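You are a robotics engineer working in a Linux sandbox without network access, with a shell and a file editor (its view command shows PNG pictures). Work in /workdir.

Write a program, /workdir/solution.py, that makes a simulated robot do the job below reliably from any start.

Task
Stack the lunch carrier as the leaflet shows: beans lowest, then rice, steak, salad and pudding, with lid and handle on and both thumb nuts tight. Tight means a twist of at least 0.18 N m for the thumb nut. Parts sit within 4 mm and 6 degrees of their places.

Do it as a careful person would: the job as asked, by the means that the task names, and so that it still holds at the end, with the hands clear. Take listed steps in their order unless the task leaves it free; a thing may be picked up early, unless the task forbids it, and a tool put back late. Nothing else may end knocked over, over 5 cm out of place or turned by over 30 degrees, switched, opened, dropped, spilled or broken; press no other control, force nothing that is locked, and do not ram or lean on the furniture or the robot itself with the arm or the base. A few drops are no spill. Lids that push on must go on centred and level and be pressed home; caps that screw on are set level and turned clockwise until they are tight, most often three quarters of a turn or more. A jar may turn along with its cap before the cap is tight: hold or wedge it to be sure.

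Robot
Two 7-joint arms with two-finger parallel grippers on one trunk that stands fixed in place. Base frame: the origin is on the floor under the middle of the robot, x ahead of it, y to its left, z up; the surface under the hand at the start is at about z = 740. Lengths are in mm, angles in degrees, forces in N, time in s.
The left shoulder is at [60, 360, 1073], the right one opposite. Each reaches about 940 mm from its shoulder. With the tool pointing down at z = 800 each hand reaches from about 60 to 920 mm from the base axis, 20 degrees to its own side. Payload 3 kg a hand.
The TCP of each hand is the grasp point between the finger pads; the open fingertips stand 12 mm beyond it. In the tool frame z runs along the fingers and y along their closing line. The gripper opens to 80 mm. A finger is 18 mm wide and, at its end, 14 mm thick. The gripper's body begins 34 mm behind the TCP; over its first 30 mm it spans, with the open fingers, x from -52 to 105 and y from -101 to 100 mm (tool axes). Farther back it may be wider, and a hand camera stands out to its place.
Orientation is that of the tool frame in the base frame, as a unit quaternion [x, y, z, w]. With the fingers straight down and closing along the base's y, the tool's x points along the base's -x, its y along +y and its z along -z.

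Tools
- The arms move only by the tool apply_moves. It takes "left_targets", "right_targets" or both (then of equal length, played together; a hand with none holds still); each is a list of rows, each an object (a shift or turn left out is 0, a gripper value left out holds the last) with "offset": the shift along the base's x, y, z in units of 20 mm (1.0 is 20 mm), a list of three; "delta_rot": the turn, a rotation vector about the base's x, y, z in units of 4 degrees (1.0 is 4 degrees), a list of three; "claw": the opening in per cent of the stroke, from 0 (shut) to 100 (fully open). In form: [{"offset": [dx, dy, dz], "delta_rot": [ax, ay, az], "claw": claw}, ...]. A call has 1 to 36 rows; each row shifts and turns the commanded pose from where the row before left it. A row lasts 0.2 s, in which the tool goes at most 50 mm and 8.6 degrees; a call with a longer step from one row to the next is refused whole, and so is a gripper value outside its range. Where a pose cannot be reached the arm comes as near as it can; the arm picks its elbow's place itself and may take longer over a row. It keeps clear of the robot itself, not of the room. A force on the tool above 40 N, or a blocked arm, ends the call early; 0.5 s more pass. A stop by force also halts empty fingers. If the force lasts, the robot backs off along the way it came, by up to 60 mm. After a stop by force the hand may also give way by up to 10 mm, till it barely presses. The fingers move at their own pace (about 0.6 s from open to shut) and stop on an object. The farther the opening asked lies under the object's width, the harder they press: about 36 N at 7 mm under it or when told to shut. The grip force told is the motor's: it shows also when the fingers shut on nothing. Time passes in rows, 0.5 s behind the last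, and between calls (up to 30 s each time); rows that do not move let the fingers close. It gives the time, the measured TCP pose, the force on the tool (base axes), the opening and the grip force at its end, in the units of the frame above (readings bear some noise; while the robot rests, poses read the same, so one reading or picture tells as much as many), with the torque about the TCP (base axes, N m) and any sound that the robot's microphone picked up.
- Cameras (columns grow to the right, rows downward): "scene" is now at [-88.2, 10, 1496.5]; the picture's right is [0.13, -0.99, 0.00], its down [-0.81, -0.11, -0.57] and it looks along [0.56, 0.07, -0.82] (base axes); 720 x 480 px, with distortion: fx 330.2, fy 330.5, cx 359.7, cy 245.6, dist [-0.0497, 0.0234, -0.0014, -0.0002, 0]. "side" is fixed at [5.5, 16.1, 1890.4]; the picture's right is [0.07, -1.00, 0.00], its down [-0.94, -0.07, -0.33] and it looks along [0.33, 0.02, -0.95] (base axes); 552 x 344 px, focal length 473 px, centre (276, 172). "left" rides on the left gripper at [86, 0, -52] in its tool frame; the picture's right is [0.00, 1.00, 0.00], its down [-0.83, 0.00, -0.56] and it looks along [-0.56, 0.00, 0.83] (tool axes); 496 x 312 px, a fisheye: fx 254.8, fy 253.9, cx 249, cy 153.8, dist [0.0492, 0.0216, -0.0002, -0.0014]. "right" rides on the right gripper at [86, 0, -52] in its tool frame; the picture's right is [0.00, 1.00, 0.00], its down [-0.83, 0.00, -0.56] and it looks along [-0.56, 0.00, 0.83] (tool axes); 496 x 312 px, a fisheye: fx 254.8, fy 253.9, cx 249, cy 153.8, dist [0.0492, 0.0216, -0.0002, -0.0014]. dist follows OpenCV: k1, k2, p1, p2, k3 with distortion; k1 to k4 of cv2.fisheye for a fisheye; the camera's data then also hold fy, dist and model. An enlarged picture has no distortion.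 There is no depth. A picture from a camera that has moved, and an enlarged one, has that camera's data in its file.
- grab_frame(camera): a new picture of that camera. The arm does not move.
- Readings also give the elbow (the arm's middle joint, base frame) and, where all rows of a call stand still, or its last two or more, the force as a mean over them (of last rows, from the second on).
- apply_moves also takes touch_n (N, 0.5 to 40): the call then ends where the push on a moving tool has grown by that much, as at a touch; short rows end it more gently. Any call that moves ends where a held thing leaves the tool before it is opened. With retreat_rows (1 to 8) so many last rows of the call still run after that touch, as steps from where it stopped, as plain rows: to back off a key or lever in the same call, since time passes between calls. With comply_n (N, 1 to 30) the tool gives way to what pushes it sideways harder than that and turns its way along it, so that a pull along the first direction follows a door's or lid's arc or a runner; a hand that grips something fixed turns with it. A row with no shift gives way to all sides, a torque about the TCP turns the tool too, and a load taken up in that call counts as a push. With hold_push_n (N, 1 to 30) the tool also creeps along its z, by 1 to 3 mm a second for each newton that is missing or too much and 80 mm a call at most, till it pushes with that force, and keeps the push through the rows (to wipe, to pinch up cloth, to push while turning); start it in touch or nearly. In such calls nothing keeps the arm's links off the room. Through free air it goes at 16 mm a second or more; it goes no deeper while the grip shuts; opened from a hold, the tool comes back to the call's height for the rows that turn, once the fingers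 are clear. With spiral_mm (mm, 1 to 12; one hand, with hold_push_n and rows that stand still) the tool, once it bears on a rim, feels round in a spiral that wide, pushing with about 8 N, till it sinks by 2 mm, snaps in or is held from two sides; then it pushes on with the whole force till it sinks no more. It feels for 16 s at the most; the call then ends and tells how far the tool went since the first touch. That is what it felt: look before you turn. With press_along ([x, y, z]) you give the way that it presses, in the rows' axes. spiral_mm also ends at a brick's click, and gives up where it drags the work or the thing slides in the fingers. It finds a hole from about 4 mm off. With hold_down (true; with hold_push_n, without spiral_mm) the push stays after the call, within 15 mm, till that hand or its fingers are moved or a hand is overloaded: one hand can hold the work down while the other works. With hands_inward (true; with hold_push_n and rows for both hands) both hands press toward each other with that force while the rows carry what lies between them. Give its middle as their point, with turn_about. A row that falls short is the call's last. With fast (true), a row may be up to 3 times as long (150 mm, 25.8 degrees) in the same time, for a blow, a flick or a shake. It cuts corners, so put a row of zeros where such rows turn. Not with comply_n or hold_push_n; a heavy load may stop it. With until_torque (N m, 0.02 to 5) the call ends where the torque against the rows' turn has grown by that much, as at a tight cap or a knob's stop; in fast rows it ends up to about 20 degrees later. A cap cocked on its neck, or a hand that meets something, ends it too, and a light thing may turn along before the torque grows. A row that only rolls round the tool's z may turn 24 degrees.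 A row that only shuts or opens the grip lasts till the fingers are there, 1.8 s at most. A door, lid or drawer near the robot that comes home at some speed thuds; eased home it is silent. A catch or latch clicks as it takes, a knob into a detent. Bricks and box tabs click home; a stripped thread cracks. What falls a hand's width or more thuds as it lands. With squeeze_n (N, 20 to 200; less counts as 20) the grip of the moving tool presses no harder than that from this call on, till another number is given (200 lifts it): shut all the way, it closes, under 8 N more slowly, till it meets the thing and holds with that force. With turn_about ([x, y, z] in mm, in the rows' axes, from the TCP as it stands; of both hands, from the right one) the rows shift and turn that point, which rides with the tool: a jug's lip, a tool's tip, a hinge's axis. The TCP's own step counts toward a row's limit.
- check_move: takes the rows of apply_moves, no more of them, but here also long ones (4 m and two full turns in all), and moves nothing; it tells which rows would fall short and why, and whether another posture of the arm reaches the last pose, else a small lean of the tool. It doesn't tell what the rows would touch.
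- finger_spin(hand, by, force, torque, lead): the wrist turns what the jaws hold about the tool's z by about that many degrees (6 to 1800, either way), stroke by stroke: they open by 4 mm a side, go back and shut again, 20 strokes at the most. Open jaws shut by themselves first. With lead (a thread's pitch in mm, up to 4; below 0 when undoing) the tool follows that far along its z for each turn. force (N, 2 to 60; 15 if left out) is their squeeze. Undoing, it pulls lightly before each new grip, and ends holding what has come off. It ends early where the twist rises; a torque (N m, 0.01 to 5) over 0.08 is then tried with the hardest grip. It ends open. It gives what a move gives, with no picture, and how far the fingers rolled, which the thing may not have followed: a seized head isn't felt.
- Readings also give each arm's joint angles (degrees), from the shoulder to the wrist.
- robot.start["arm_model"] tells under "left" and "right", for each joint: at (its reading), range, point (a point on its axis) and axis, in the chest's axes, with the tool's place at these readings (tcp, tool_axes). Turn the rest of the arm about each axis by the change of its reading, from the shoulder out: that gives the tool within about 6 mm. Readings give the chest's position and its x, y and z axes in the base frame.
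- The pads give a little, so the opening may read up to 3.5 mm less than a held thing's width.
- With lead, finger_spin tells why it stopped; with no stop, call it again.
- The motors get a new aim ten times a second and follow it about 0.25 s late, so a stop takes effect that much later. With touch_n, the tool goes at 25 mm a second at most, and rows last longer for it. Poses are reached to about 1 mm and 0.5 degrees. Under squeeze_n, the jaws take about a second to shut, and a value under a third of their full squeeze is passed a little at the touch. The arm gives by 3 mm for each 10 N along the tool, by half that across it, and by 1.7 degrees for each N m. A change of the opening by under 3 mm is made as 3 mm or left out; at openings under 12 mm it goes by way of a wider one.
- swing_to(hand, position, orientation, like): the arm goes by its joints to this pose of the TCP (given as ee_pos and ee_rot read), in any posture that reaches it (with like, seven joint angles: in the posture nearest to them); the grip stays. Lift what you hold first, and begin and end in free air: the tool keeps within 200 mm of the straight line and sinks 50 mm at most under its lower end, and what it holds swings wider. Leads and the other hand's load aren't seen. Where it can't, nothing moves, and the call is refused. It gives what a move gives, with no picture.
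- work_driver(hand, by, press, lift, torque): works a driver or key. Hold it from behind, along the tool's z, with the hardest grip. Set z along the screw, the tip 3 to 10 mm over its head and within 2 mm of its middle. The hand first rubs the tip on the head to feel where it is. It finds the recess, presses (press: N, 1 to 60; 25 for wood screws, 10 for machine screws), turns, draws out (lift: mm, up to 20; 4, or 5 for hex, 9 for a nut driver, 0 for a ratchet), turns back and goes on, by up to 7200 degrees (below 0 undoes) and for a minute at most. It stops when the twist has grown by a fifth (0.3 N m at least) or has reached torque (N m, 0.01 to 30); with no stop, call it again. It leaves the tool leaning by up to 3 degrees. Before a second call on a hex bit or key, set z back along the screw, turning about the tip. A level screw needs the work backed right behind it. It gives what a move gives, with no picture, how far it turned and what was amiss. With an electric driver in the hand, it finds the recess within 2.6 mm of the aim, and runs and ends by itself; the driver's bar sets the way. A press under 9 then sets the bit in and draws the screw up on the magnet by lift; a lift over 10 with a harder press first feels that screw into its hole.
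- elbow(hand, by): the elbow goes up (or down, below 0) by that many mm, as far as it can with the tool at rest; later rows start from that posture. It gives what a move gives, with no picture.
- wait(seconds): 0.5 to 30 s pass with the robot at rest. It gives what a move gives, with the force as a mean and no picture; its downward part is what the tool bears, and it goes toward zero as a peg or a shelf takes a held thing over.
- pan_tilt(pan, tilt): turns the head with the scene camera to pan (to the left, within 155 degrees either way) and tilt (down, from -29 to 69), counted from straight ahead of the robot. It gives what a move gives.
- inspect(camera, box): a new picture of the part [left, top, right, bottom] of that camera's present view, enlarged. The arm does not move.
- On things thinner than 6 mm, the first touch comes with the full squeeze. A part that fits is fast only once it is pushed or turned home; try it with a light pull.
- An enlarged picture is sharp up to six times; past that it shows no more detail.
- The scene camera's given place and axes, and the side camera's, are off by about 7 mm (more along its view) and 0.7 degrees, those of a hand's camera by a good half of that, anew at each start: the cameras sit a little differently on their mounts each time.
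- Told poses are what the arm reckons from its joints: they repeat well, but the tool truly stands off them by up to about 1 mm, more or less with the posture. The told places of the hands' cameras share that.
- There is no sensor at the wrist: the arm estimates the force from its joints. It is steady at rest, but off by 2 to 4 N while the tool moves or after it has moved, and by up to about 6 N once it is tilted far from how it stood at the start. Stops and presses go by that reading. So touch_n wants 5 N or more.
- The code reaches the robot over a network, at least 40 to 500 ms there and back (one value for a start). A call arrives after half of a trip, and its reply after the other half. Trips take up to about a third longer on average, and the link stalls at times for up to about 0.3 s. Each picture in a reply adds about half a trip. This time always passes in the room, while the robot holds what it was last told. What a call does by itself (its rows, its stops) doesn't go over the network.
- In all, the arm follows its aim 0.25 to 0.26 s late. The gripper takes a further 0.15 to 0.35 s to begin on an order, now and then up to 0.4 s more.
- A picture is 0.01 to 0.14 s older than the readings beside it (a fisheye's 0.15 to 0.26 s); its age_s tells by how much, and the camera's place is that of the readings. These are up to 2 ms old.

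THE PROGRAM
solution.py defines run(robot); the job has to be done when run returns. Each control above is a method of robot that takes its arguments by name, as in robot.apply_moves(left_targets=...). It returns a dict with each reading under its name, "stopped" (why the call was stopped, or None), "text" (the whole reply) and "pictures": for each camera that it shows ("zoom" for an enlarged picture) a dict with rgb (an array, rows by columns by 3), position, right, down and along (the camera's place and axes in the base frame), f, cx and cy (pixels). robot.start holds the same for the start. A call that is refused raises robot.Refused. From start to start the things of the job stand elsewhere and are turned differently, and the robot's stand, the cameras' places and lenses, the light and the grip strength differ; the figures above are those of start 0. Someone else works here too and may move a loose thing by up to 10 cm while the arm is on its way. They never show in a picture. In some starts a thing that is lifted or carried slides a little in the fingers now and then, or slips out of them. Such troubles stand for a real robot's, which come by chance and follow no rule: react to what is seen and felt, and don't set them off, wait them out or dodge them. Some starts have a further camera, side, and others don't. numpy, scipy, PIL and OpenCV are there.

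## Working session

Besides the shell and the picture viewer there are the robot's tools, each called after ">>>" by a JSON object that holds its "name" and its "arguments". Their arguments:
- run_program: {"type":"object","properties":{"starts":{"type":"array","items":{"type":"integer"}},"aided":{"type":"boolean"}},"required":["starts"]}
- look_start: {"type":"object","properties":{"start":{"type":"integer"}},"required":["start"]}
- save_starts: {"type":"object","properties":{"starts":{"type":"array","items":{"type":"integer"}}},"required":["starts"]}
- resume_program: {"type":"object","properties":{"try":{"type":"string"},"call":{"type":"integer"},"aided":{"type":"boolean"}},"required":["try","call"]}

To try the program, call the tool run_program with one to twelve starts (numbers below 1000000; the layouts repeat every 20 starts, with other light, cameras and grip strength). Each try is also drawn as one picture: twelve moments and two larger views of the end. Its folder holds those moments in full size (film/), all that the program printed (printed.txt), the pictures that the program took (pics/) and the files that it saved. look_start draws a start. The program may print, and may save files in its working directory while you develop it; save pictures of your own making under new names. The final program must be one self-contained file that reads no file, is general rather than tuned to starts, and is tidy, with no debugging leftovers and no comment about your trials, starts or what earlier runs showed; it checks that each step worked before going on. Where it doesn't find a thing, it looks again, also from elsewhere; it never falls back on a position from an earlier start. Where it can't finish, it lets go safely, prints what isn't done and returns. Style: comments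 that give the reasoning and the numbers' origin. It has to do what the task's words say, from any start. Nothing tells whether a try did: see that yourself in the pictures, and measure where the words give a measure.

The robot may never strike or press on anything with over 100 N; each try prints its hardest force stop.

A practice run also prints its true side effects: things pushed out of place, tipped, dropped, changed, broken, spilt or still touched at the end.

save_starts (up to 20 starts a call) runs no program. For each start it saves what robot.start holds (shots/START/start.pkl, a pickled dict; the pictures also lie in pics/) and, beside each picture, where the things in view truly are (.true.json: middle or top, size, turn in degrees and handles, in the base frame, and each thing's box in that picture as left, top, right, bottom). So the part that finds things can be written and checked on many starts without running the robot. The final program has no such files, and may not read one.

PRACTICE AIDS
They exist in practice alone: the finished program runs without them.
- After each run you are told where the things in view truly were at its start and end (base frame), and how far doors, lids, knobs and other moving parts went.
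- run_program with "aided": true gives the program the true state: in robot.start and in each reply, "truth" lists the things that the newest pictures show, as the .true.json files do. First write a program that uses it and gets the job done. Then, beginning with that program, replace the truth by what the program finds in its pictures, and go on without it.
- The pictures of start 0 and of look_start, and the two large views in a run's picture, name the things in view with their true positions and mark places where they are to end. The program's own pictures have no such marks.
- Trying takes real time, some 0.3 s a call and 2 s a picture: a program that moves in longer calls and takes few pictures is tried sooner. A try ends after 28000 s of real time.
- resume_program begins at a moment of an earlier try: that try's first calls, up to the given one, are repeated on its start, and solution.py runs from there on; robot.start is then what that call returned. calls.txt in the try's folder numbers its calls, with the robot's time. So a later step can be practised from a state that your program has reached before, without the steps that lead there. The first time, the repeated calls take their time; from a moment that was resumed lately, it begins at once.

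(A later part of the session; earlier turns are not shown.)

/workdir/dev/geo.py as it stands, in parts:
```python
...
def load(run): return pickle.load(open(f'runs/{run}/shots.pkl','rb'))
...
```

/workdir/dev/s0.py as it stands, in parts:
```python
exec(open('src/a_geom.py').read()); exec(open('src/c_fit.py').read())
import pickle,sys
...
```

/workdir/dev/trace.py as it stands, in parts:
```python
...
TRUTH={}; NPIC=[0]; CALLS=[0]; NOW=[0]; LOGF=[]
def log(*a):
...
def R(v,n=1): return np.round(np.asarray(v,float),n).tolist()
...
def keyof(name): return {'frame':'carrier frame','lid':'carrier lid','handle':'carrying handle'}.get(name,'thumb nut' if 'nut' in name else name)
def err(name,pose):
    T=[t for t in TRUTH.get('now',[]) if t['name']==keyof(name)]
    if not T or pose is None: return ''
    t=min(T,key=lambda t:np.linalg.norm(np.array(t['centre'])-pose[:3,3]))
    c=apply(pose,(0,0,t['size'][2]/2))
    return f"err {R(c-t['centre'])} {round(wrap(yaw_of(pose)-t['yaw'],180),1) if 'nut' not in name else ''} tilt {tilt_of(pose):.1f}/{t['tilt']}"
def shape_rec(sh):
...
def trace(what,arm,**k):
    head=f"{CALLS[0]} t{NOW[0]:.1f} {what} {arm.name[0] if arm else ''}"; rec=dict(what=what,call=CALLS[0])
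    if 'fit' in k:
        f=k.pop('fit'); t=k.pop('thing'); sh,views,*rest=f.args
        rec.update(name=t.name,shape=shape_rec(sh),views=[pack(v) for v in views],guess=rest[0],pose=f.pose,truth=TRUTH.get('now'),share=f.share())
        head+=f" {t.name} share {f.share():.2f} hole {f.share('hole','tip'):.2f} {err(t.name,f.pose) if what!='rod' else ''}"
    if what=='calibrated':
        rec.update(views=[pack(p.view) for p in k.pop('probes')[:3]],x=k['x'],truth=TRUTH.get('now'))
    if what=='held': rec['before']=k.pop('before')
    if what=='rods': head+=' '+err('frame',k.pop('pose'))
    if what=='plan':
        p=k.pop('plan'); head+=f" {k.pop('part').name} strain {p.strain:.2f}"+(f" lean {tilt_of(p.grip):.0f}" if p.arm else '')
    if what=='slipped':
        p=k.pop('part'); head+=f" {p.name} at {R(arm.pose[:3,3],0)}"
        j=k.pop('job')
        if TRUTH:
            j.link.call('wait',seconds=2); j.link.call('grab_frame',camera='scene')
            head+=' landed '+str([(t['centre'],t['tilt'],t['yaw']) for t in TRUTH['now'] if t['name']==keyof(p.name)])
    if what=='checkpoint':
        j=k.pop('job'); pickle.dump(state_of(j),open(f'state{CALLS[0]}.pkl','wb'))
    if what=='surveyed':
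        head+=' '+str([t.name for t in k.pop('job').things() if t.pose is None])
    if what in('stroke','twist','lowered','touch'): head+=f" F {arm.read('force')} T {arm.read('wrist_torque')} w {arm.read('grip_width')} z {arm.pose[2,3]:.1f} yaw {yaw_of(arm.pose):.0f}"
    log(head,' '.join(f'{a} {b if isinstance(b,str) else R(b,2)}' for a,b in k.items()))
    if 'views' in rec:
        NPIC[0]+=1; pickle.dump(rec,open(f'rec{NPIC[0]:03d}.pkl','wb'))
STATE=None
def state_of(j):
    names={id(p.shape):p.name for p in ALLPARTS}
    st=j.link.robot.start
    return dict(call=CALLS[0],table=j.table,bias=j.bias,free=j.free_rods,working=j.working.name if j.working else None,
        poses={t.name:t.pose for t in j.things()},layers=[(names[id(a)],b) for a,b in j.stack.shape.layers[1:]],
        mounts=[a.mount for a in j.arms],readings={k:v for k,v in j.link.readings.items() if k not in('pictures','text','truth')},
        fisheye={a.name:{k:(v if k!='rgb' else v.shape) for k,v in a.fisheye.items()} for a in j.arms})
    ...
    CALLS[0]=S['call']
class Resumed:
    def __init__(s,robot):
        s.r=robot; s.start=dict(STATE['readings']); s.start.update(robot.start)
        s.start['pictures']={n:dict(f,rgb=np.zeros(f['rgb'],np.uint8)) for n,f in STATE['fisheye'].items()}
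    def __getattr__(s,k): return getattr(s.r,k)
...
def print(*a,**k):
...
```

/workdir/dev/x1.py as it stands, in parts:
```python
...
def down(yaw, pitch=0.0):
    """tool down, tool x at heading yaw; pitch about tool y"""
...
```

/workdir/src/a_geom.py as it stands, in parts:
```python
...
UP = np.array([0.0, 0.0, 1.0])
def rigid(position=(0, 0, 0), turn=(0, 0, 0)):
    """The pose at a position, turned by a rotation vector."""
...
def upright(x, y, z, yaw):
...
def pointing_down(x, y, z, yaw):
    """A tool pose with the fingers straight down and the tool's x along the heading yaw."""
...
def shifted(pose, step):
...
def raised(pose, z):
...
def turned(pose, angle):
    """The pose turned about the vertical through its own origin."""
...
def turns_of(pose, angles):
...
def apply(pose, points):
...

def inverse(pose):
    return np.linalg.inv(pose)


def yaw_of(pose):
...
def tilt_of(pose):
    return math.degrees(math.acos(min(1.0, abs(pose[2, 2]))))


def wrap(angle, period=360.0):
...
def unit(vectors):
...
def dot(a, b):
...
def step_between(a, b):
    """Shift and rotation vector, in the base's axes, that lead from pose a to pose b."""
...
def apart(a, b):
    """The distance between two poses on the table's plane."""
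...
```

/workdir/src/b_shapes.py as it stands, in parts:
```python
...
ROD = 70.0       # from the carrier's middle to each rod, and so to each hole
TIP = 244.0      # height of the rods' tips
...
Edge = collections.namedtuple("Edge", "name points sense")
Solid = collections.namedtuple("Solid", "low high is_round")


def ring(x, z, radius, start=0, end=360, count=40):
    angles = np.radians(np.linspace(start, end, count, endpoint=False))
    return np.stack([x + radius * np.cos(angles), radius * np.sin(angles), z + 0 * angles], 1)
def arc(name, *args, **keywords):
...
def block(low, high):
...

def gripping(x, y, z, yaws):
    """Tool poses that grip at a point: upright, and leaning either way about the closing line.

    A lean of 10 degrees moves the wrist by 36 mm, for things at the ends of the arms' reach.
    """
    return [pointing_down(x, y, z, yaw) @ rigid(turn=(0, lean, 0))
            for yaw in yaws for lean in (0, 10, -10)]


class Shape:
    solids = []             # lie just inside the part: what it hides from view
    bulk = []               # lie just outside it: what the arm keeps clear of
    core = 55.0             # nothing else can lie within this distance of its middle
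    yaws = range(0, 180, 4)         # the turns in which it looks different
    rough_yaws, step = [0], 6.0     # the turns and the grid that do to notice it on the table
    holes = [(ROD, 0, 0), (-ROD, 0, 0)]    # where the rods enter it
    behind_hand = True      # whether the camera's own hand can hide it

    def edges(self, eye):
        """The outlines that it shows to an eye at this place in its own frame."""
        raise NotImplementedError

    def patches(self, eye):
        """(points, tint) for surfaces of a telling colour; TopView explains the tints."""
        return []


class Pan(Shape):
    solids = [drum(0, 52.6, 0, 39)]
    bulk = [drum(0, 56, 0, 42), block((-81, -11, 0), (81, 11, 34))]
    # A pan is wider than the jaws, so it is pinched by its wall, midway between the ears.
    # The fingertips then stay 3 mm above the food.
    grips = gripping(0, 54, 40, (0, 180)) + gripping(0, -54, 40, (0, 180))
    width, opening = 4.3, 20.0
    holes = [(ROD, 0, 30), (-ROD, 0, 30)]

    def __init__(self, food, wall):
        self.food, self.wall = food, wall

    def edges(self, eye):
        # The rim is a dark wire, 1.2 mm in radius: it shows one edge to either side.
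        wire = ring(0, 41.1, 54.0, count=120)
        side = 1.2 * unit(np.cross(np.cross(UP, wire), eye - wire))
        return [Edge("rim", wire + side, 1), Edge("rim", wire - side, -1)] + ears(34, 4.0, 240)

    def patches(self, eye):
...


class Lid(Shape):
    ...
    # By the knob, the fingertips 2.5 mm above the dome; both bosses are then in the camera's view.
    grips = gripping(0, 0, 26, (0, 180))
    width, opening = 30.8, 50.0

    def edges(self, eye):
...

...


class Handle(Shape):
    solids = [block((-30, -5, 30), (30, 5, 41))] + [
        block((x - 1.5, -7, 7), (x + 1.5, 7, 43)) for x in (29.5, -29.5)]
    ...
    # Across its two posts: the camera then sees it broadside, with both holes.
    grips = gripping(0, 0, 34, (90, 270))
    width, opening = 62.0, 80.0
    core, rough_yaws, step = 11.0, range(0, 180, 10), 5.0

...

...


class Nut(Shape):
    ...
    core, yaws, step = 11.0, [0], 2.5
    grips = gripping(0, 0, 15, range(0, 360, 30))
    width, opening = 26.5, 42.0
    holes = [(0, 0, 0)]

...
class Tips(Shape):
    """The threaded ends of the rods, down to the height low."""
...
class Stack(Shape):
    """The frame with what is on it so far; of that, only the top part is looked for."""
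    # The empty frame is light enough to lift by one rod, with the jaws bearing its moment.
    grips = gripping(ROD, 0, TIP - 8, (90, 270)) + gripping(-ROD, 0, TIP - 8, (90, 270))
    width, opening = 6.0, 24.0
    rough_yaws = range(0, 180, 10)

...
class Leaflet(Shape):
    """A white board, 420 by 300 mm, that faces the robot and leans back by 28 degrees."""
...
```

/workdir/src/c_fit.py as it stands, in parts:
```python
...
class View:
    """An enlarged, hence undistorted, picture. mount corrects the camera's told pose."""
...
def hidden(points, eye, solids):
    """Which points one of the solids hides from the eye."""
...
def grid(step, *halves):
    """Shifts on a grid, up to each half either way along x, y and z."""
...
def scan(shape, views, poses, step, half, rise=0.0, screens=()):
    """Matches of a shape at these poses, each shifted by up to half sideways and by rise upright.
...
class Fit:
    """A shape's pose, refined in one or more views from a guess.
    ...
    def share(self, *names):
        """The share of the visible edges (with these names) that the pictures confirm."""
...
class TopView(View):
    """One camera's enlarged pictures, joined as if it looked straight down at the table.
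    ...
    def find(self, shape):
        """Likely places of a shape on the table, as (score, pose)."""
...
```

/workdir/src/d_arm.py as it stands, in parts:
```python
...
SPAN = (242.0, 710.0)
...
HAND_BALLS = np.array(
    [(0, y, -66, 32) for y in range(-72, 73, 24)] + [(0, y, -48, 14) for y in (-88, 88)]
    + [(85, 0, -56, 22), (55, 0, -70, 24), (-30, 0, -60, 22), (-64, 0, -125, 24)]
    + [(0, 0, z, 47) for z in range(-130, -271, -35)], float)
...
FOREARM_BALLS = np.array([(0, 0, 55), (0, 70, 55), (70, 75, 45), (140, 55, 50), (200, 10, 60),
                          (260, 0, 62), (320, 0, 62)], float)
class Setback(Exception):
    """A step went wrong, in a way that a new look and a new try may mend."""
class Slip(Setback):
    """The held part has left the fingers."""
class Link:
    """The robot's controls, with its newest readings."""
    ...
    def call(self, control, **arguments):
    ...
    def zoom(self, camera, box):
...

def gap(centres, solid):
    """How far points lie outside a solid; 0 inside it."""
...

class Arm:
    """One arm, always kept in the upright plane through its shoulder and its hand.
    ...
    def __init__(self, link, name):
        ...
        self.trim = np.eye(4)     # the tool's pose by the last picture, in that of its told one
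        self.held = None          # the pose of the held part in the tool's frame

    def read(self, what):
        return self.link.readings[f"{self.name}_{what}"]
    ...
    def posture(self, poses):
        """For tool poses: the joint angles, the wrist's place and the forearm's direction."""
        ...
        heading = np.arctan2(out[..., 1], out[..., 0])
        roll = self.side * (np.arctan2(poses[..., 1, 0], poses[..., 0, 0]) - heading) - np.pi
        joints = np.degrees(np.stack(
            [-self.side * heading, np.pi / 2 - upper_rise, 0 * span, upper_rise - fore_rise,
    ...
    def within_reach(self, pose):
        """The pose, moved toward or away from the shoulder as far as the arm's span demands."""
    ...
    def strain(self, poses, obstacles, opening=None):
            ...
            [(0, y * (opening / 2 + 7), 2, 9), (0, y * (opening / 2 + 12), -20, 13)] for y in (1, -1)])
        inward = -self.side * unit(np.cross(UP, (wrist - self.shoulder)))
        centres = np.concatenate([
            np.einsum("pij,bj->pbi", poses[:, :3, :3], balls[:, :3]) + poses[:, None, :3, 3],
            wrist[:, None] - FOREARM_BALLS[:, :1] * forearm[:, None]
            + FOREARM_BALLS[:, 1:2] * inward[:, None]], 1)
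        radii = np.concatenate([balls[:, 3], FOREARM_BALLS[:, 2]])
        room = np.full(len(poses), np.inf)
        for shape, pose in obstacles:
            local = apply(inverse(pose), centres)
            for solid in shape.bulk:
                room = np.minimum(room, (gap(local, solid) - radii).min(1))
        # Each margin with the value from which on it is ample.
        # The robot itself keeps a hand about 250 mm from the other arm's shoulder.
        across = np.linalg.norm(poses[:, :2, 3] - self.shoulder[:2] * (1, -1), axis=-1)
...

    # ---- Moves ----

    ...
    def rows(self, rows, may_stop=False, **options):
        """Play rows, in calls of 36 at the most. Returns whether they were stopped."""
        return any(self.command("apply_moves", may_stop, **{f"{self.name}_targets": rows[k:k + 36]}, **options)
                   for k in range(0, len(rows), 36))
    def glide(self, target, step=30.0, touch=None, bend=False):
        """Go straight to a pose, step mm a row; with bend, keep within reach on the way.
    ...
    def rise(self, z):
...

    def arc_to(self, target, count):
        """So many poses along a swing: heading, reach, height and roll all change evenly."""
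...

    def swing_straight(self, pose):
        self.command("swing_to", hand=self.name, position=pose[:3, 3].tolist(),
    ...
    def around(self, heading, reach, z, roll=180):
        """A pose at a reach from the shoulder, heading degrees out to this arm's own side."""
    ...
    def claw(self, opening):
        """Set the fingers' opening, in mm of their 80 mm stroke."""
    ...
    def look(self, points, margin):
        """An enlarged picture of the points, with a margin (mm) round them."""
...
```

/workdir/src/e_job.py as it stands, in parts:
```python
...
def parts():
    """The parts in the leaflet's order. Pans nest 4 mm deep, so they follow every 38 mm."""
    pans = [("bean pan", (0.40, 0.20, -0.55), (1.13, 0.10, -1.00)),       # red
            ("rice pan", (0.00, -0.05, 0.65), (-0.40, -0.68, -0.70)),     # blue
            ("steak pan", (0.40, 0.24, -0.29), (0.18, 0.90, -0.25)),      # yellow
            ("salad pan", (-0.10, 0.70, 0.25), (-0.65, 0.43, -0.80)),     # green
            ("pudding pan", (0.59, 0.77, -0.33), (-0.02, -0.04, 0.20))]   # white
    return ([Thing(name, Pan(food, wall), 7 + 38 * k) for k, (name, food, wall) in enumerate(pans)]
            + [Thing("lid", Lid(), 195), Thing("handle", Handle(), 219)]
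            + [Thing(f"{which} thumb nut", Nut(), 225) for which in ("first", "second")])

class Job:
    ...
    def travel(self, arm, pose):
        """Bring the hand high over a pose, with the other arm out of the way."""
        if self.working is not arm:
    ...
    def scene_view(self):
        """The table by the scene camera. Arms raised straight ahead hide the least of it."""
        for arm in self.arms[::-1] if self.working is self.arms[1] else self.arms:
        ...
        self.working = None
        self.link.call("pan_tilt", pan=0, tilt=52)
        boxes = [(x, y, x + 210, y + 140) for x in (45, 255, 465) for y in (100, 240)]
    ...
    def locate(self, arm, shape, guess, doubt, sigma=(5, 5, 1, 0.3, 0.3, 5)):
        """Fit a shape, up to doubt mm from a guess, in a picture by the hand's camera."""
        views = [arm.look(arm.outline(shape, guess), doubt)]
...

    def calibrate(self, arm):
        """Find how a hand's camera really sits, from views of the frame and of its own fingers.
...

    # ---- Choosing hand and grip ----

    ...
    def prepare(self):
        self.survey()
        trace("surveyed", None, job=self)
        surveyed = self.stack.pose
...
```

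```bash
cd /workdir && cp -r src src_v2 && python3 - <<'E'
p='src/b_shapes.py'; s=open(p).read()
def rep(a,b,cnt=1):
    global s
    assert a in s,a
    s=s.replace(a,b,cnt)
old=s[s.index('def gripping('):s.index('class Shape:')]
rep(old,'''def pinch(seat, width, opening, leans=(0, 10, -10)):
    """Grips at the pose seat: the fingers come down its z and close along its y, either way round.

    They also lean about the closing line; 10 degrees move the wrist by 36 mm, for things at the
    ends of the arms' reach. A fingertip's corner then goes no deeper than the upright tip.
    """
    return [Grip(seat @ pointing_down(0, 0, 12 * math.cos(a) + 9 * abs(math.sin(a)) - 12, yaw)
                 @ rigid(turn=(0, lean, 0)), width, opening)
            for yaw in (0, 180) for lean, a in zip(leans, np.radians(leans))]


def all_round(grips, angles):
    """The grips, turned about the part's z by each of the angles."""
    return [grip._replace(pose=upright(0, 0, 0, a) @ grip.pose) for a in angles for grip in grips]


def rings(*circles):
    return np.vstack([ring(x, z, radius, count=16 if radius > 12 else 8) for x, z, radius in circles])


def bosses(*heights):
    return [(x, z, 11) for x in (ROD, -ROD) for z in heights]


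''')
rep('''Solid = collections.namedtuple("Solid", "low high is_round")
''','''Solid = collections.namedtuple("Solid", "low high is_round")
# The tool's pose in the part's frame, the part's width there, and the opening to come with.
Grip = collections.namedtuple("Grip", "pose width opening")
WIDE = (0, 10, -10, 20, -20, 30, -30)    # leans for grips that need not thread the part
''')
rep('''    core = 55.0             # nothing''','''    hull = None             # points on its outside: what it rests on and bumps with
    grips = []              # the grips by which it is threaded onto the rods
    holds = []              # the grips by which it is moved on the table, however it lies
    core = 55.0             # nothing''')
rep('''    grips = gripping(0, 54, 40, (0, 180)) + gripping(0, -54, 40, (0, 180))
    width, opening = 4.3, 20.0
''','''    grips = all_round(pinch(rigid((0, 54, 40)), 4.3, 20), (0, 180))
    # Also elsewhere on the wall; on its side, across foot and rim; upside down, by an ear.
    holds = (all_round(pinch(rigid((0, 54, 40)), 4.3, 20, WIDE), (0, 25, 50, 130, 155, 180, 205, 230, 310, 335))
             + all_round(pinch(rigid((0, 44, 21), (-90, 0, 0)), 42, 70, [0]), range(0, 360, 15))
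             + all_round(pinch(rigid((68, 0, 27), (180, 0, 0)), 22, 44, WIDE), (0, 180)))
    hull = rings((0, 0, 51), (0, 42, 55), *bosses(30, 34))
''')
rep('''    grips = gripping(0, 0, 26, (0, 180))
    width, opening = 30.8, 50.0
''','''    grips = pinch(rigid((0, 0, 26)), 30.8, 50)
    # By the knob any way round; upside down, by a boss.
    holds = (all_round(pinch(rigid((0, 0, 26)), 30.8, 50, WIDE), range(0, 180, 30))
             + all_round(pinch(rigid((ROD, 0, 6), (180, 0, 0)), 22, 44, WIDE), (0, 180)))
    hull = rings((0, 0, 50), (0, 9, 56), (0, 24, 15), *bosses(0, 24))
''')
rep('''    solids = [block((-30, -5, 30), (30, 5, 41))] + [''','''    solids = [block((-30, -5, 30), (30, 5, 41)), block((-64, -10.3, 0), (64, 10.3, 5))] + [''')
rep('''    grips = gripping(0, 0, 34, (90, 270))
    width, opening = 62.0, 80.0
''','''    grips = pinch(upright(0, 0, 34, 90), 62, 80)
    # Also by the wood; on its side, across the posts again; upside down, by its plate.
    holds = (pinch(upright(0, 0, 34, 90), 62, 80, WIDE) + pinch(rigid((0, 0, 35.5)), 15, 36, WIDE)
             + all_round(pinch(rigid((0, 7, 34), (-90, 0, 0)) @ rigid(turn=(0, 0, 90)), 62, 80, WIDE), (0, 180))
             + pinch(rigid((0, 0, 3), (180, 0, 0)), 22, 44, [0]))
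    hull = np.vstack([rings(*bosses(0, 6)), list(itertools.product((-31, 31), (-8, 8), (6, 43.5)))])
''')
rep('''    grips = gripping(0, 0, 15, range(0, 360, 30))
    width, opening = 26.5, 42.0
''','''    grips = all_round(pinch(rigid((0, 0, 15)), 26.5, 42), range(0, 180, 30))
    holds = (all_round(pinch(rigid((0, 0, 15)), 26.5, 42, WIDE), range(0, 180, 30))
             + all_round(pinch(rigid((1.5, 0, 7), (0, 90, 0)), 26.5, 42, WIDE), range(0, 360, 15)))
    hull = rings((0, 0, 13.5), (0, 14, 13.5))
''')
rep('''    grips = gripping(ROD, 0, TIP - 8, (90, 270)) + gripping(-ROD, 0, TIP - 8, (90, 270))
    width, opening = 6.0, 24.0
''','''    holds = all_round(pinch(upright(ROD, 0, TIP - 8, 90), 6, 24), (0, 180))
    hull = rings((0, 0, 60), *bosses(0))
''')
open(p,'w').write(s)

p='src/d_arm.py'; s=open(p).read()
old=s[s.index('def gap('):s.index('class Arm:')]
rep(old,'''def gap(points, obstacles):
    """How far points lie outside the nearest of the obstacles, each a (shape, pose); 0 inside."""
    least = np.full(np.shape(points)[:-1], np.inf)
    for shape, pose in obstacles:
        local = apply(inverse(pose), points)
        for low, high, is_round in shape.bulk:
            outside = np.maximum(np.maximum(low - local, local - high), 0)
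            if is_round:
                radial = np.linalg.norm(local[..., :2] - (low + high)[:2] / 2, axis=-1)
                outside[..., 0], outside[..., 1] = np.maximum(radial - high[1], 0), 0
            least = np.minimum(least, np.linalg.norm(outside, axis=-1))
    return least


def tightness(margin, ample):
    """0 where a margin is ample, rising to 1 as it runs out, and inf beyond."""
    return np.where(margin < 0, np.inf, np.clip(1 - margin / ample, 0, 1) ** 2)


def hand_height(poses):
    """The height of the gripper's lowest point, fingers apart."""
    return (placed(poses, HAND_BALLS[:, :3])[..., 2] - HAND_BALLS[:, 3]).min(-1)


''')
rep('''        roll = self.side * (np.arctan2(poses[..., 1, 0], poses[..., 0, 0]) - heading) - np.pi
''','''        onward = np.cos(pitch)[..., None] * out + np.sin(pitch)[..., None] * UP
        roll = self.side * np.arctan2(dot(poses[..., :3, 0], np.cross(UP, out)), dot(poses[..., :3, 0], onward)) - np.pi
''')
old=s[s.index('        inward = -self.side'):s.index('    # ---- Moves')]
rep(old,'''        inward = -self.side * unit(np.cross(UP, (wrist - self.shoulder)))
        centres = np.concatenate([placed(poses, balls[:, :3]), wrist[:, None]
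                                  - FOREARM_BALLS[:, :1] * forearm[:, None]
                                  + FOREARM_BALLS[:, 1:2] * inward[:, None]], 1)
        room = (gap(centres, obstacles) - np.append(balls[:, 3], FOREARM_BALLS[:, 2])).min(1)
        # The robot itself keeps a hand about 250 mm from the other arm's shoulder.
        across = np.linalg.norm(poses[:, :2, 3] - self.shoulder[:2] * (1, -1), axis=-1)
        # The hand may lean out of the arm's plane by 30 degrees, which the elbow makes up for.
        sideways = np.abs(dot(poses[:, :3, 2], inward))
        return (tightness(room, 30) + tightness(slack - 3, 20) + tightness(span - SPAN[0], 40)
                + tightness(SPAN[1] - span, 50) + tightness(across - 250, 120) + tightness(0.55 - sideways, 0.4))

''')
rep('''        return any(self.command''','''        return any(self.command''')
open(p,'w').write(s)

p='src/a_geom.py'; s=open(p).read()
rep('''def inverse(pose):''','''def placed(poses, points):
    """The points, carried by each of many poses: poses by points by 3."""
    return np.einsum("...ij,bj->...bi", poses[..., :3, :3], points) + poses[..., None, :3, 3]


def inverse(pose):''')
rep('''    return math.degrees(math.acos(min(1.0, abs(pose[2, 2]))))''','''    """The angle between a pose's z and the upright."""
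    return math.degrees(math.acos(np.clip(pose[2, 2], -1, 1)))


def lean_of(tool):
    """The angle by which the fingers are off pointing straight down."""
    return 180 - tilt_of(tool)''')
open(p,'w').write(s)
E
mv src/e_job.py src_v2/e_job_old.py
cat > src/e_scene.py <<'E'


# --------------------------------------------------------------------------------------------
# What stands where
# --------------------------------------------------------------------------------------------

TABLE = 740.0    # about; the hands' cameras measure it
HIGH = 330.0     # travel height of the TCP over the table: a held pan clears rods and leaflet by 25
ROUGH = (2.5, 1.5, 1.0, 0.6, 0.6)    # mm within which a fit seeks its edges, round by round
FINE = (1.0, 0.6, 0.5)


class Thing:
    """Something on the table. pose is where it was last; known says whether it is still there."""

    def __init__(self, name, shape, seat=None):
        self.name, self.shape = name, shape
        self.seat = seat    # height of its underside in the finished carrier
        self.pose, self.known = None, False


def parts():
    """The parts in the leaflet's order. Pans nest 4 mm deep, so they follow every 38 mm."""
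    pans = [("bean pan", (0.40, 0.20, -0.55), (1.13, 0.10, -1.00)),       # red
            ("rice pan", (0.00, -0.05, 0.65), (-0.40, -0.68, -0.70)),     # blue
            ("steak pan", (0.40, 0.24, -0.29), (0.18, 0.90, -0.25)),      # yellow
            ("salad pan", (-0.10, 0.70, 0.25), (-0.65, 0.43, -0.80)),     # green
            ("pudding pan", (0.59, 0.77, -0.33), (-0.02, -0.04, 0.20))]   # white
    return ([Thing(name, Pan(food, wall), 7 + 38 * k) for k, (name, food, wall) in enumerate(pans)]
            + [Thing("lid", Lid(), 195), Thing("handle", Handle(), 219)]
            + [Thing(f"{which} thumb nut", Nut(), 225) for which in ("first", "second")])


class Scene:
    """The arms and the things on the table, and the ways of finding those."""

    def __init__(self, robot):
        self.link = Link(robot)
        self.arms = [Arm(self.link, name) for name in ("left", "right")]
        self.table = TABLE
        self.stack, self.leaflet = Thing("frame", Stack()), Thing("leaflet", Leaflet())
        self.loose = parts()
        self.free_rods = [ROD, -ROD]
        self.ground = np.zeros((0, 2), np.float32)    # places where things stood: surely table
        self.bias = np.zeros(3)    # by how much the scene camera's places are off
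        self.working = None        # the arm that is over the table

    def things(self):
        return [self.stack, *self.loose, self.leaflet]

    def obstacles(self, but=None):
        return [(t.shape, t.pose) for t in self.things() if t.known and t is not but]

    def tall_things(self, but=None):
        return [(t.shape, t.pose) for t in (self.stack, self.leaflet) if t.known and t is not but]

    def inland(self, points):
        """How far points lie inside the area that is surely table; below 0 outside it."""
        outline = cv2.convexHull(self.ground)
        return np.array([cv2.pointPolygonTest(outline, (float(x), float(y)), True) for x, y, _ in points])

    def stands(self, thing):
        """Whether a thing stands upright on the table."""
        return tilt_of(thing.pose) < 3 and thing.pose[2, 3] < self.table + 3

    # ---- Getting about ----

    def by_turns(self):
        """Both arms, first the one that is over the table."""
        return self.arms[::-1] if self.working is self.arms[1] else self.arms

    def park(self, arm):
        arm.rise(self.table + HIGH)
        arm.swing(arm.around(55, 400, self.table + 480))

    def travel(self, arm, pose):
        """Bring the hand high over a pose, with the other arm out of the way."""
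        if self.working is not arm:
            self.park(self.arms[arm is self.arms[0]])
            self.working = arm
        arm.rise(self.table + HIGH)
        arm.swing(raised(pose, self.table + HIGH))

    # ---- Finding things ----

    def top_view(self):
        """The table by the scene camera. Arms raised straight ahead hide the least of it."""
        for arm in self.by_turns():
            arm.rise(self.table + HIGH)
            arm.swing(arm.around(0, 380, self.table + 560))
        self.working = None
        self.link.call("pan_tilt", pan=0, tilt=52)
        boxes = [(x, y, x + 210, y + 140) for x in (45, 255, 465) for y in (100, 240)]
        views = [View(self.link.zoom("scene", box)) for box in boxes]
        for view in views:
            view.pose = shifted(view.pose, self.bias)
        return TopView(views, self.table)

    def survey(self):
        """Find all that stands upright on the table. What isn't seen may merely be hidden."""
        view = self.top_view()
        found = [(score, thing, pose) for thing in self.things()
                 for score, pose in view.find(thing.shape) if score > 0.45]
        found += [(0.0, thing, thing.pose) for thing in self.things() if thing.known]
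        for thing in self.things():
            thing.known = False
        for score, thing, pose in sorted(found, key=lambda f: -f[0]):
            if not thing.known and all(apart(pose, place) > shape.core + thing.shape.core
                                       for shape, place in self.obstacles()):
                # The frame looks the same half a turn on, but its rods must keep their names.
                if thing is self.stack and thing.pose is not None and dot(pose[:3, 0], thing.pose[:3, 0]) < 0:
                    pose = turned(pose, 180)
                thing.pose, thing.known = pose, True
        self.ground = np.float32([*self.ground, *(pose[:2, 3] for _, pose in self.obstacles(self.leaflet))])
        trace("surveyed", None, scene=self)
        return view

    def locate(self, arm, shape, guess, doubt, sigma=(5, 5, 1, 0.3, 0.3, 5)):
        """Fit a shape, up to doubt mm from a guess, in a picture by the hand's camera."""
        views = [arm.look(arm.outline(shape, guess), doubt)]
        turns = np.linspace(-0.3, 0.3, 11) * doubt if len(shape.yaws) > 1 else [0]
        guess = scan(shape, views, turns_of(guess, turns), max(1.0, doubt / 20), doubt)[0][1]
        return Fit(shape, views, guess, sigma, ROUGH, pivot=rigid(guess[:3, 3]))

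E
python3 - <<'E'
s=open('/workdir/src_v2/e_job_old.py').read()
c=s[s.index('    def calibrate('):s.index('    # ---- Choosing hand and grip')]
open('/workdir/src/e_scene.py','a').write(c.rstrip()+'\n')
E
cat > src/f_plan.py <<'E'


# --------------------------------------------------------------------------------------------
# Choosing hands, grips and ways
# --------------------------------------------------------------------------------------------

LOW = 60.0       # a part is lifted so far to pass over the others, which are 44 mm tall at most

# goal is the part's pose in the frame's own frame.
Plan = collections.namedtuple("Plan", "strain arm grip goal")


class Planner:
    def __init__(self, scene):
        self.scene = scene

    def picking(self, arm, thing, grip):
        """The strain of taking a thing by a grip, with the way down to it."""
        tool = thing.pose @ grip.pose
        own = gap(placed(tool, HAND_BALLS[:, :3]), [(thing.shape, thing.pose)]) - HAND_BALLS[:, 3]
        if lean_of(tool) > 35 or hand_height(tool) < self.scene.table + 3 or own.min() < 0:
            return np.inf
        near = tool @ rigid((0, 0, -45))
        way = [tool] + [arm.within_reach(shifted(near, z * UP)) for z in (0, 55, 125)]
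        return arm.strain(np.array(way), self.scene.obstacles(thing), grip.opening).max() + lean_of(tool) / 20

    def goals(self, part, grip, rods):
        """The poses that the part may take on the frame."""
        if not isinstance(part.shape, Nut):
            return [upright(0, 0, part.seat, yaw) for yaw in (0, 180)]
        # The jaws close across the rods' line, clear of the handle's posts.
        return [upright(x, 0, part.seat, yaw - yaw_of(grip.pose)) for x in rods for yaw in (0, 180)]

    def threading(self, arm, part, grip, goal, frames, obstacles):
        """The strain of threading a part, for each of many poses of the frame."""
        way = [raised(goal, z) @ grip.pose for z in np.linspace(part.seat, TIP + 20, 4)]
        if isinstance(part.shape, Nut):
            way += [pointing_down(*goal[:2, 3], way[0][2, 3], yaw_of(way[0]) + a) for a in (-60, 60)]
        return np.max([arm.strain(frames @ tool, obstacles) for tool in way], 0)

    def plan(self, part):
        """The easiest way to bring a part straight onto the frame; its arm is None if there is none."""
        scene, best = self.scene, Plan(np.inf, None, None, None)
        for arm, grip in itertools.product(scene.arms, part.shape.grips):
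            pick = self.picking(arm, part, grip) + 0.05 * (arm is not scene.working)
            for goal in self.goals(part, grip, scene.free_rods) if pick < best.strain else []:
                first, last = (arm.posture(pose @ grip.pose)[0][6] for pose in (part.pose, scene.stack.pose @ goal))
                strain = pick + abs(last - first) / 2000 + self.threading(
                    arm, part, grip, goal, scene.stack.pose[None], scene.tall_things())[0]
                if strain < best.strain:
                    best = Plan(strain, arm, grip, goal)
        return best

    def threading_at_best(self, arms, part, rods, frames):
        """The least strain with which one of the arms threads a part, for many poses of the frame."""
        grips = part.shape.grips[:3] if isinstance(part.shape, Nut) else part.shape.grips
        leaflet = self.scene.tall_things(self.scene.stack)
        return np.min([self.threading(arm, part, grip, goal, frames, leaflet)
                       for arm in arms for grip in grips for goal in self.goals(part, grip, rods)], 0)

    def prospect(self, thing, places):
        """The strain still to come, if the thing is put at each of these places."""
        scene = self.scene
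        if thing is scene.stack:
            pan, lid, handle, nut = scene.loose[0], *scene.loose[-4:-1]
            jobs = [(pan, []), (lid, []), (handle, []), (nut, [ROD]), (nut, [-ROD])]
            return np.max([self.threading_at_best(scene.arms, *job, places) for job in jobs], 0)
        places = np.array([upright(*p[:2, 3], scene.table, yaw_of(p)) for p in places])
        grips = [grip for grip in thing.shape.grips if lean_of(grip.pose) < 1][:4]
        return np.min([arm.strain(places @ grip.pose, scene.tall_things()) + onward for arm in scene.arms
                       for onward in self.threading_at_best([arm], thing, scene.free_rods, scene.stack.pose[None])
                       for grip in grips], 0)

    # ---- Moving a thing on the table ----

    def stance(self, shape, held):
        """The tool pose that sets a held part on the table as upright as the hand's bulk allows.

        The part's middle is then over the origin, and the fingers lean toward x.
        """
        up, back = held[:3, 2], -UP
        full = math.degrees(math.acos(np.clip(dot(up, back), -1, 1)))
        # A part that is quite upside down is turned over with the camera going up.
        axis = unit(np.cross(back, up if full < 150 else (1, 0, 0)))
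        for lean in np.arange(min(full, 100), -5, -5):
            tool = pointing_down(0, 0, 0, 0) @ rigid(turn=-lean * axis)
            tool = turned(tool, -math.degrees(math.atan2(tool[1, 2], tool[0, 2])))
            hull = apply(tool @ held, shape.hull)
            tool = shifted(tool, (*-hull[:, :2].mean(0), self.scene.table - hull[:, 2].min()))
            if hand_height(tool) > self.scene.table + 4:
                break
        return tool

    def spot(self, arm, thing, held, opening):
        """Where to set a held thing down: (cost, tool pose). Near, roomy and easy to go on from."""
        scene, stance = self.scene, self.stance(thing.shape, held)
        others = scene.obstacles(thing)
        # A part that is let go at a tilt falls flat, and needs room for that.
        room = 6 + min(tilt_of(stance @ held), 60)
        spots = (grid(25, 600, 700, 0).reshape(-1, 3) + (600, 0, scene.table + 5))
        spots = spots[(scene.inland(spots) > 0) & (gap(spots, others) > thing.shape.core + room)]
        spots = spots[np.argsort(np.linalg.norm(spots - thing.pose[:3, 3], axis=1))][:240]
        headings = np.degrees(np.arctan2(*(spots - arm.shoulder)[:, 1::-1].T))
        tools = np.array([upright(x, y, 0, heading + a) @ stance for (x, y, _), heading in zip(spots, headings)
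                          for a in range(0, 360, 30)]).reshape(-1, 4, 4)
        hull = thing.shape.hull * (1, 1, 1)
        cost = (tightness(gap(placed(tools @ held, hull), others).min(1) - room, 50)
                + np.linalg.norm((tools @ held - thing.pose)[:, :2, 3], axis=1) / 400)
        for more in (lambda t: arm.strain(t, others, opening), lambda t: 2 * self.prospect(thing, t @ held)):
            tools, cost = tools[np.isfinite(cost)], cost[np.isfinite(cost)]
            if not len(tools):
                return np.inf, None
            cost = cost + more(tools)
        return cost.min(), tools[cost.argmin()]

    def hold(self, thing):
        """The arm and the grip with which a thing is best moved to a spot, and set upright there."""
        options = []
        for arm, grip in itertools.product(self.scene.arms, thing.shape.holds):
            strain = self.picking(arm, thing, grip)
            if strain < np.inf:
                held = inverse(grip.pose)
                options.append((strain + (tilt_of(self.stance(thing.shape, held) @ held) / 22) ** 2, arm, grip))
        best = np.inf, None, None
        for arm in self.scene.arms:
            for cost, _, grip in sorted((o for o in options if o[1] is arm), key=lambda o: o[0])[:3]:
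                if cost < best[0]:
                    cost += self.spot(arm, thing, inverse(grip.pose), grip.opening)[0]
                    best = min(best, (cost, arm, grip), key=lambda o: o[0])
        trace("hold", best[1], part=thing, cost=best[0], grip=best[2])
        if best[1] is None:
            raise Setback(f"neither hand can move the {thing.name}")
        return best[1:]

    # ---- Carrying ----

    def passable(self, arm, thing, way):
        """Whether the arm and the part in its hand get past everything on this way."""
        others = self.scene.obstacles(thing)
        return (np.isfinite(arm.strain(way[1:], others)).all()
                and gap(placed(way[1:] @ arm.held, thing.shape.hull), self.scene.tall_things(thing)).min() > 18)

    def exposure(self, arm, thing, way):
        """From 0 to 1 for each tool pose: how near to other things the held part would fall."""
        shadow = placed(way @ arm.held, thing.shape.hull) * (1, 1, 0) + (self.scene.table + 3) * UP
        near = np.clip(1 - gap(shadow, self.scene.obstacles(thing)).min(1) / 60, 0, 1)
        return np.where(self.scene.inland((way @ arm.held)[:, :3, 3]) < -30, 1.0, near)

    def foot(self, arm, thing, target):
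        """Where the held part rises on its way to a high pose, or None if right here.

        A careful carrier keeps it low as long as may be, and lifts it over bare table.
        """
        def length(way):
            return np.linalg.norm(np.diff((way @ arm.held)[:, :2, 3], axis=0), axis=1).sum()

        def risk(low, high):
            return (length(low) * (0.2 + self.exposure(arm, thing, low).mean())
                    + 600 * self.exposure(arm, thing, low[-1:])[0]
                    + 2 * length(high) * (0.5 + self.exposure(arm, thing, high).mean()))

        here = arm.pose
        best = risk(here[None], arm.arc(here, target, 10)), None
        for distance, angle in itertools.product((110, 145, 185, 230, 280), range(0, 360, 20)):
            foot = raised(shifted(target, upright(0, 0, 0, angle)[:3, 0] * distance), here[2, 3])
            low = arm.arc(here, foot, 14)
            up = np.array([arm.within_reach(raised(foot, z)) for z in np.linspace(foot[2, 3], target[2, 3], 5)])
            cost = risk(low, arm.arc(foot, target, 6))
            if cost < best[0] and self.passable(arm, thing, np.vstack([low, up])):
                best = cost, foot
        return best[1]
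E
cat > src/g_job.py <<'E'


# --------------------------------------------------------------------------------------------
# The job
# --------------------------------------------------------------------------------------------

TOUCH = 10.0     # N; the force reading may swing by 4 N either way in motion
TIGHT = 0.18     # N m, as the task asks
THREAD = 6.0     # mm over its seat at which a nut takes the thread; the pitch is 1 mm
SWEEP = 60.0     # degrees to either side that the fingers can turn a nut and miss the handle's post


class Job:
    def __init__(self, robot):
        self.scene = Scene(robot)
        self.planner = Planner(self.scene)
        self.nuts = []    # (nut, plan) of those that are on a rod

    # ---- Picking up and putting down ----

    def pick(self, arm, thing, grip, lift=LOW):
        scene = self.scene
        scene.travel(arm, thing.pose @ grip.pose)
        arm.claw(grip.opening)
        for height, doubt in ((85, 35), (0, 6)):
            arm.glide(shifted(thing.pose @ grip.pose @ rigid((0, 0, -45)), height * UP), bend=True)
            fit = scene.locate(arm, thing.shape, thing.pose, doubt)
            trace("located", arm, thing=thing, fit=fit)
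            if fit.share() < 0.45:
                thing.known = False
                raise Setback(f"the {thing.name} is not where it was")
            thing.pose = fit.pose
            if scene.stands(thing):
                thing.pose = upright(*fit.pose[:2, 3], scene.table, yaw_of(fit.pose))
        # From here on the fingers may shift it.
        thing.known = False
        if arm.glide(thing.pose @ grip.pose, 5, TOUCH):
            raise Setback(f"the fingers met something on their way to the {thing.name}")
        arm.claw(0)
        if abs(arm.read("grip_width") - grip.width) > 2.5:
            width = arm.read("grip_width")
            arm.claw(grip.opening)
            raise Setback(f"the fingers shut to {width} mm on the {thing.name}")
        arm.held, arm.load = inverse(grip.pose), (thing, grip)
        arm.glide(shifted(arm.pose, lift * UP), 15, bend=True)
        self.check_grip(arm)

    def check_grip(self, arm):
        """Measure how the part sits in the fingers; it may slide or swivel between the pads."""
        thing, _ = arm.load
        shape = thing.shape
        view = arm.look(arm.outline(shape, arm.pose @ arm.held), 8)
        rolls = range(-6, 7, 2) if len(shape.yaws) > 1 else [0]

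        def fit_from(guess):
            return Fit(shape, [view], guess, (3, 0.7, 3, 1.2, 2, 3 * (len(rolls) > 1)), ROUGH, pivot=view.tool)

        fit = fit_from(view.tool @ arm.held)
        if fit.share() < 0.72:
            poses = [view.tool @ rigid(turn=(0, pitch, roll)) @ arm.held
                     for pitch in range(-9, 10, 3) for roll in rolls]
            other = max((fit_from(pose) for _, pose in scan(shape, [view], poses, 1.2, 6, 7.2)[:3]), key=Fit.share)
            fit = other if other.share() > fit.share() + 0.05 else fit
        trace("held", arm, thing=thing, fit=fit, before=arm.held,
              slid=np.concatenate(step_between(np.eye(4), inverse(view.tool) @ fit.pose @ inverse(arm.held))))
        if fit.share() < 0.4:
            raise Setback(f"the {thing.name} has shifted in the fingers")
        arm.held = inverse(view.tool) @ fit.pose

    def carry_up(self, arm, target):
        """Bring the held part to a pose higher than all things."""
        foot = self.planner.foot(arm, arm.load[0], target)
        if foot is not None:
            arm.swing(foot)
        arm.glide(raised(arm.pose, target[2, 3]), 48, bend=True)
        arm.swing(target)

    def release(self, arm):
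        (thing, grip), pose = arm.load, arm.pose @ arm.held
        thing.pose, arm.held = pose, None
        arm.claw(grip.opening)

    def set_down(self, arm):
        """Put the held part on a free spot, as upright as can be, and draw the hand back."""
        scene, (thing, grip) = self.scene, arm.load
        tool = self.planner.spot(arm, thing, arm.held, grip.opening)[1]
        if tool is None:
            raise Setback(f"there is no room for the {thing.name}")
        trace("spot", arm, at=(tool @ arm.held)[:3, 3], lean=lean_of(tool), tilt=tilt_of(tool @ arm.held))
        over = raised(tool, tool[2, 3] + LOW)
        if thing is scene.stack:
            # The frame is tall and would topple if it fell, so it only just leaves the table.
            arm.glide(raised(tool, arm.pose[2, 3]), 10)
        else:
            if not self.planner.passable(arm, thing, arm.arc(arm.pose, over, 14)):
                self.carry_up(arm, raised(tool, scene.table + HIGH))
                arm.glide(over, bend=True)
            else:
                arm.swing(over)
            arm.glide(shifted(tool, 8 * UP), 15)
        arm.glide(shifted(tool, -UP), 3, TOUCH)
        self.release(arm)
        thing.known = scene.stands(thing)
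        arm.glide(arm.pose @ rigid((0, 0, -45)), 15, bend=True)

    def move_aside(self, thing):
        """Move a thing to where it can be worked with."""
        arm, grip = self.planner.hold(thing)
        self.pick(arm, thing, grip, 8 if thing is self.scene.stack else LOW)
        self.set_down(arm)

    # ---- Threading a part onto the rods ----

    def measure_rods(self, part, plan):
        """Measure the rods from two sides, with the empty hand that will thread."""
        scene, stack, arm = self.scene, self.scene.stack, plan.arm

        def aside(y):
            over = stack.pose @ pointing_down(0, 0, TIP + 55, yaw_of(plan.goal @ plan.grip.pose))
            return arm.within_reach(over @ rigid((0, y, 0)))

        scene.travel(arm, aside(75))
        arm.claw(16)
        arm.glide(aside(75))
        fit = scene.locate(arm, stack.shape, stack.pose, 25)
        trace("stack", arm, thing=stack, fit=fit)
        if fit.share() < 0.45:
            stack.known = False
            raise Setback("the frame is not where it was")
        stack.pose = upright(*fit.pose[:2, 3], scene.table, yaw_of(fit.pose))
        low = max(TIP - 40, stack.shape.height + 3)
        tips = [Tips([x], low) for x in sorted(apply(plan.goal, part.shape.holes)[:, 0], reverse=True)]
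        views = [[arm.look(arm.outline(tip, stack.pose), 8)] for tip in tips]
        arm.glide(aside(-75))
        places = []
        for tip, seen in zip(tips, views):
            seen.append(arm.look(arm.outline(tip, stack.pose), 8))
            fit = Fit(tip, seen, scan(tip, seen, [stack.pose], 0.4, 2.8)[0][1], (2, 2, 1, 0, 0, 0), FINE)
            trace("rod", arm, thing=stack, fit=fit, off=(fit.pose - stack.pose)[:3, 3])
            if fit.share() < 0.45:
                raise Setback("a rod's tip can't be made out")
            places.append(apply(inverse(stack.pose) @ fit.pose, (0, 0, 0)))
        turn = math.degrees((places[0][1] - places[-1][1]) / (2 * ROD))
        stack.pose = stack.pose @ upright(*np.mean(places, 0), turn)
        trace("rods", arm, pose=stack.pose)

    def check_frame(self, arm):
        """Make sure, looking past the held part, that nobody has moved the frame meanwhile."""
        stack = self.scene.stack
        view = arm.look(arm.outline(stack.shape, stack.pose), 8)
        screens = [(arm.load[0].shape, view.tool @ arm.held)]
        fit = Fit(stack.shape, [view], stack.pose, (2, 2, 1, 0.3, 0.3, 1), ROUGH, screens)
        trace("frame", arm, thing=stack, fit=fit, n=len(fit.hits))
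        if fit.share() < 0.3:
            stack.known = False
            raise Setback("the frame has been moved")

    def thread(self, arm, goal):
        """Lower the held part over the rods' tips, until they stand 9 mm in its holes."""
        stack, part = self.scene.stack, arm.load[0]
        holes = part.shape.holes
        at_tips = stack.pose @ raised(goal, TIP - holes[0][2])

        def holding_at(z):
            return shifted(at_tips, z * UP) @ inverse(arm.held)

        def holes_off():
            self.check_grip(arm)
            return apply(arm.pose @ arm.held, holes) - apply(at_tips, holes)

        self.carry_up(arm, holding_at(holes[0][2] + 22))
        arm.rows([{}])
        self.check_frame(arm)
        for _ in range(3):
            arm.glide(holding_at(12))
            for _ in range(3):
                # The holes leave the rods 1 mm of play and the tips' chamfer takes up 1 mm more;
                # a short move ends within 0.5 mm.
                miss = np.abs(holes_off()[:, :2]).max()
                trace("aligned", arm, miss=miss)
                if miss > 0.7:
                    arm.glide(holding_at(6))
                if miss < 2:
                    break
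            arm.glide(holding_at(-9), 2.5, TOUCH)
            off = holes_off()
            trace("entered", arm, off=off)
            if off[:, 2].max() < -4 and np.abs(off[:, :2]).max() < 3.5:
                return
            arm.glide(shifted(arm.pose, 25 * UP))
        raise Setback(f"the {part.name} catches on a rod's tip")

    def lower(self, arm, goal):
        """Slide the held part down the rods until it rests."""
        seat = shifted(self.scene.stack.pose @ goal, 0.5 * UP)
        # A pan's foot nests only if it is centred more closely than the rods hold it.
        for x, y in ((0, 0), (0, 0), (1, 0), (-1, 0), (0, 1), (0, -1), (1, 1), (-1, -1)):
            arm.glide(seat @ rigid((x, y, 0)) @ inverse(arm.held), 5, TOUCH)
            self.check_grip(arm)
            height = (arm.pose @ arm.held)[2, 3] - seat[2, 3]
            trace("lowered", arm, off=height)
            if height < 2.2:
                return
            arm.glide(shifted(arm.pose, 4 * UP))
        raise Setback(f"the {arm.load[0].name} sticks on the rods")

    def is_seated(self, arm, part, goal):
        seat = self.scene.stack.pose @ goal
        arm.glide(shifted(arm.pose, 40 * UP), bend=True)
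        fit = self.scene.locate(arm, part.shape, seat, 5, (3, 3, 2, 1, 1, 3))
        shift = fit.pose[:3, 3] - seat[:3, 3]
        trace("seated", arm, thing=part, fit=fit, shift=shift)
        return fit.share() > 0.4 and np.abs(shift).max() < 3

    # ---- The thumb nuts ----

    def grip_nut(self, nut, plan):
        """With open fingers, roll back to the start of a stroke; then centre on the nut and shut."""
        arm, stack = plan.arm, self.scene.stack
        start = yaw_of(stack.pose @ plan.goal @ plan.grip.pose) + SWEEP
        # Clockwise from above is a positive roll of a tool that points down.
        arm.rows([{"claw": 45}] + arm.roll(wrap(yaw_of(arm.pose) - start + SWEEP) - SWEEP, 23) + [{}])
        fit = self.scene.locate(arm, nut.shape, nut.pose, 4, (3, 3, 1, 0.3, 0.3, 0))
        trace("nut", arm, thing=nut, fit=fit)
        if fit.share() < 0.45:
            stack.known = False
            raise Setback(f"the {nut.name} is not between the fingers")
        nut.pose = upright(*fit.pose[:3, 3], 0)
        arm.glide(pointing_down(*apply(nut.pose, (0, 0, 15)), start))
        arm.claw(0)

    def run_down(self, nut, plan):
        """Turn a nut down to about half a turn short of its seat.

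        Tightened alone, it would tip lid and handle and lift their other end off the thread.
        """
        for stroke in range(round((THREAD - 0.6) * 180 / SWEEP)):
            self.grip_nut(nut, plan)
            stopped = plan.arm.rows(plan.arm.roll(2 * SWEEP, 8), True, until_torque=0.3)
            trace("stroke", plan.arm, stroke=stroke, stopped=stopped)
            nut.pose = shifted(nut.pose, -SWEEP / 180 * UP)
        plan.arm.claw(36)

    def turned_along(self, arm, nut):
        """By how many degrees the carrier has turned clockwise about a nut."""
        stack = self.scene.stack
        view = arm.look(arm.outline(stack.shape, stack.pose), 15)
        poses = [turned(nut.pose, -a) @ inverse(nut.pose) @ stack.pose for a in np.arange(-3, 18, 1.5)]
        score, pose = scan(stack.shape, [view], poses, 1.0, 3)[0]
        trace("along", arm, score=score, turn=wrap(yaw_of(stack.pose) - yaw_of(pose)))
        return wrap(yaw_of(stack.pose) - yaw_of(pose))

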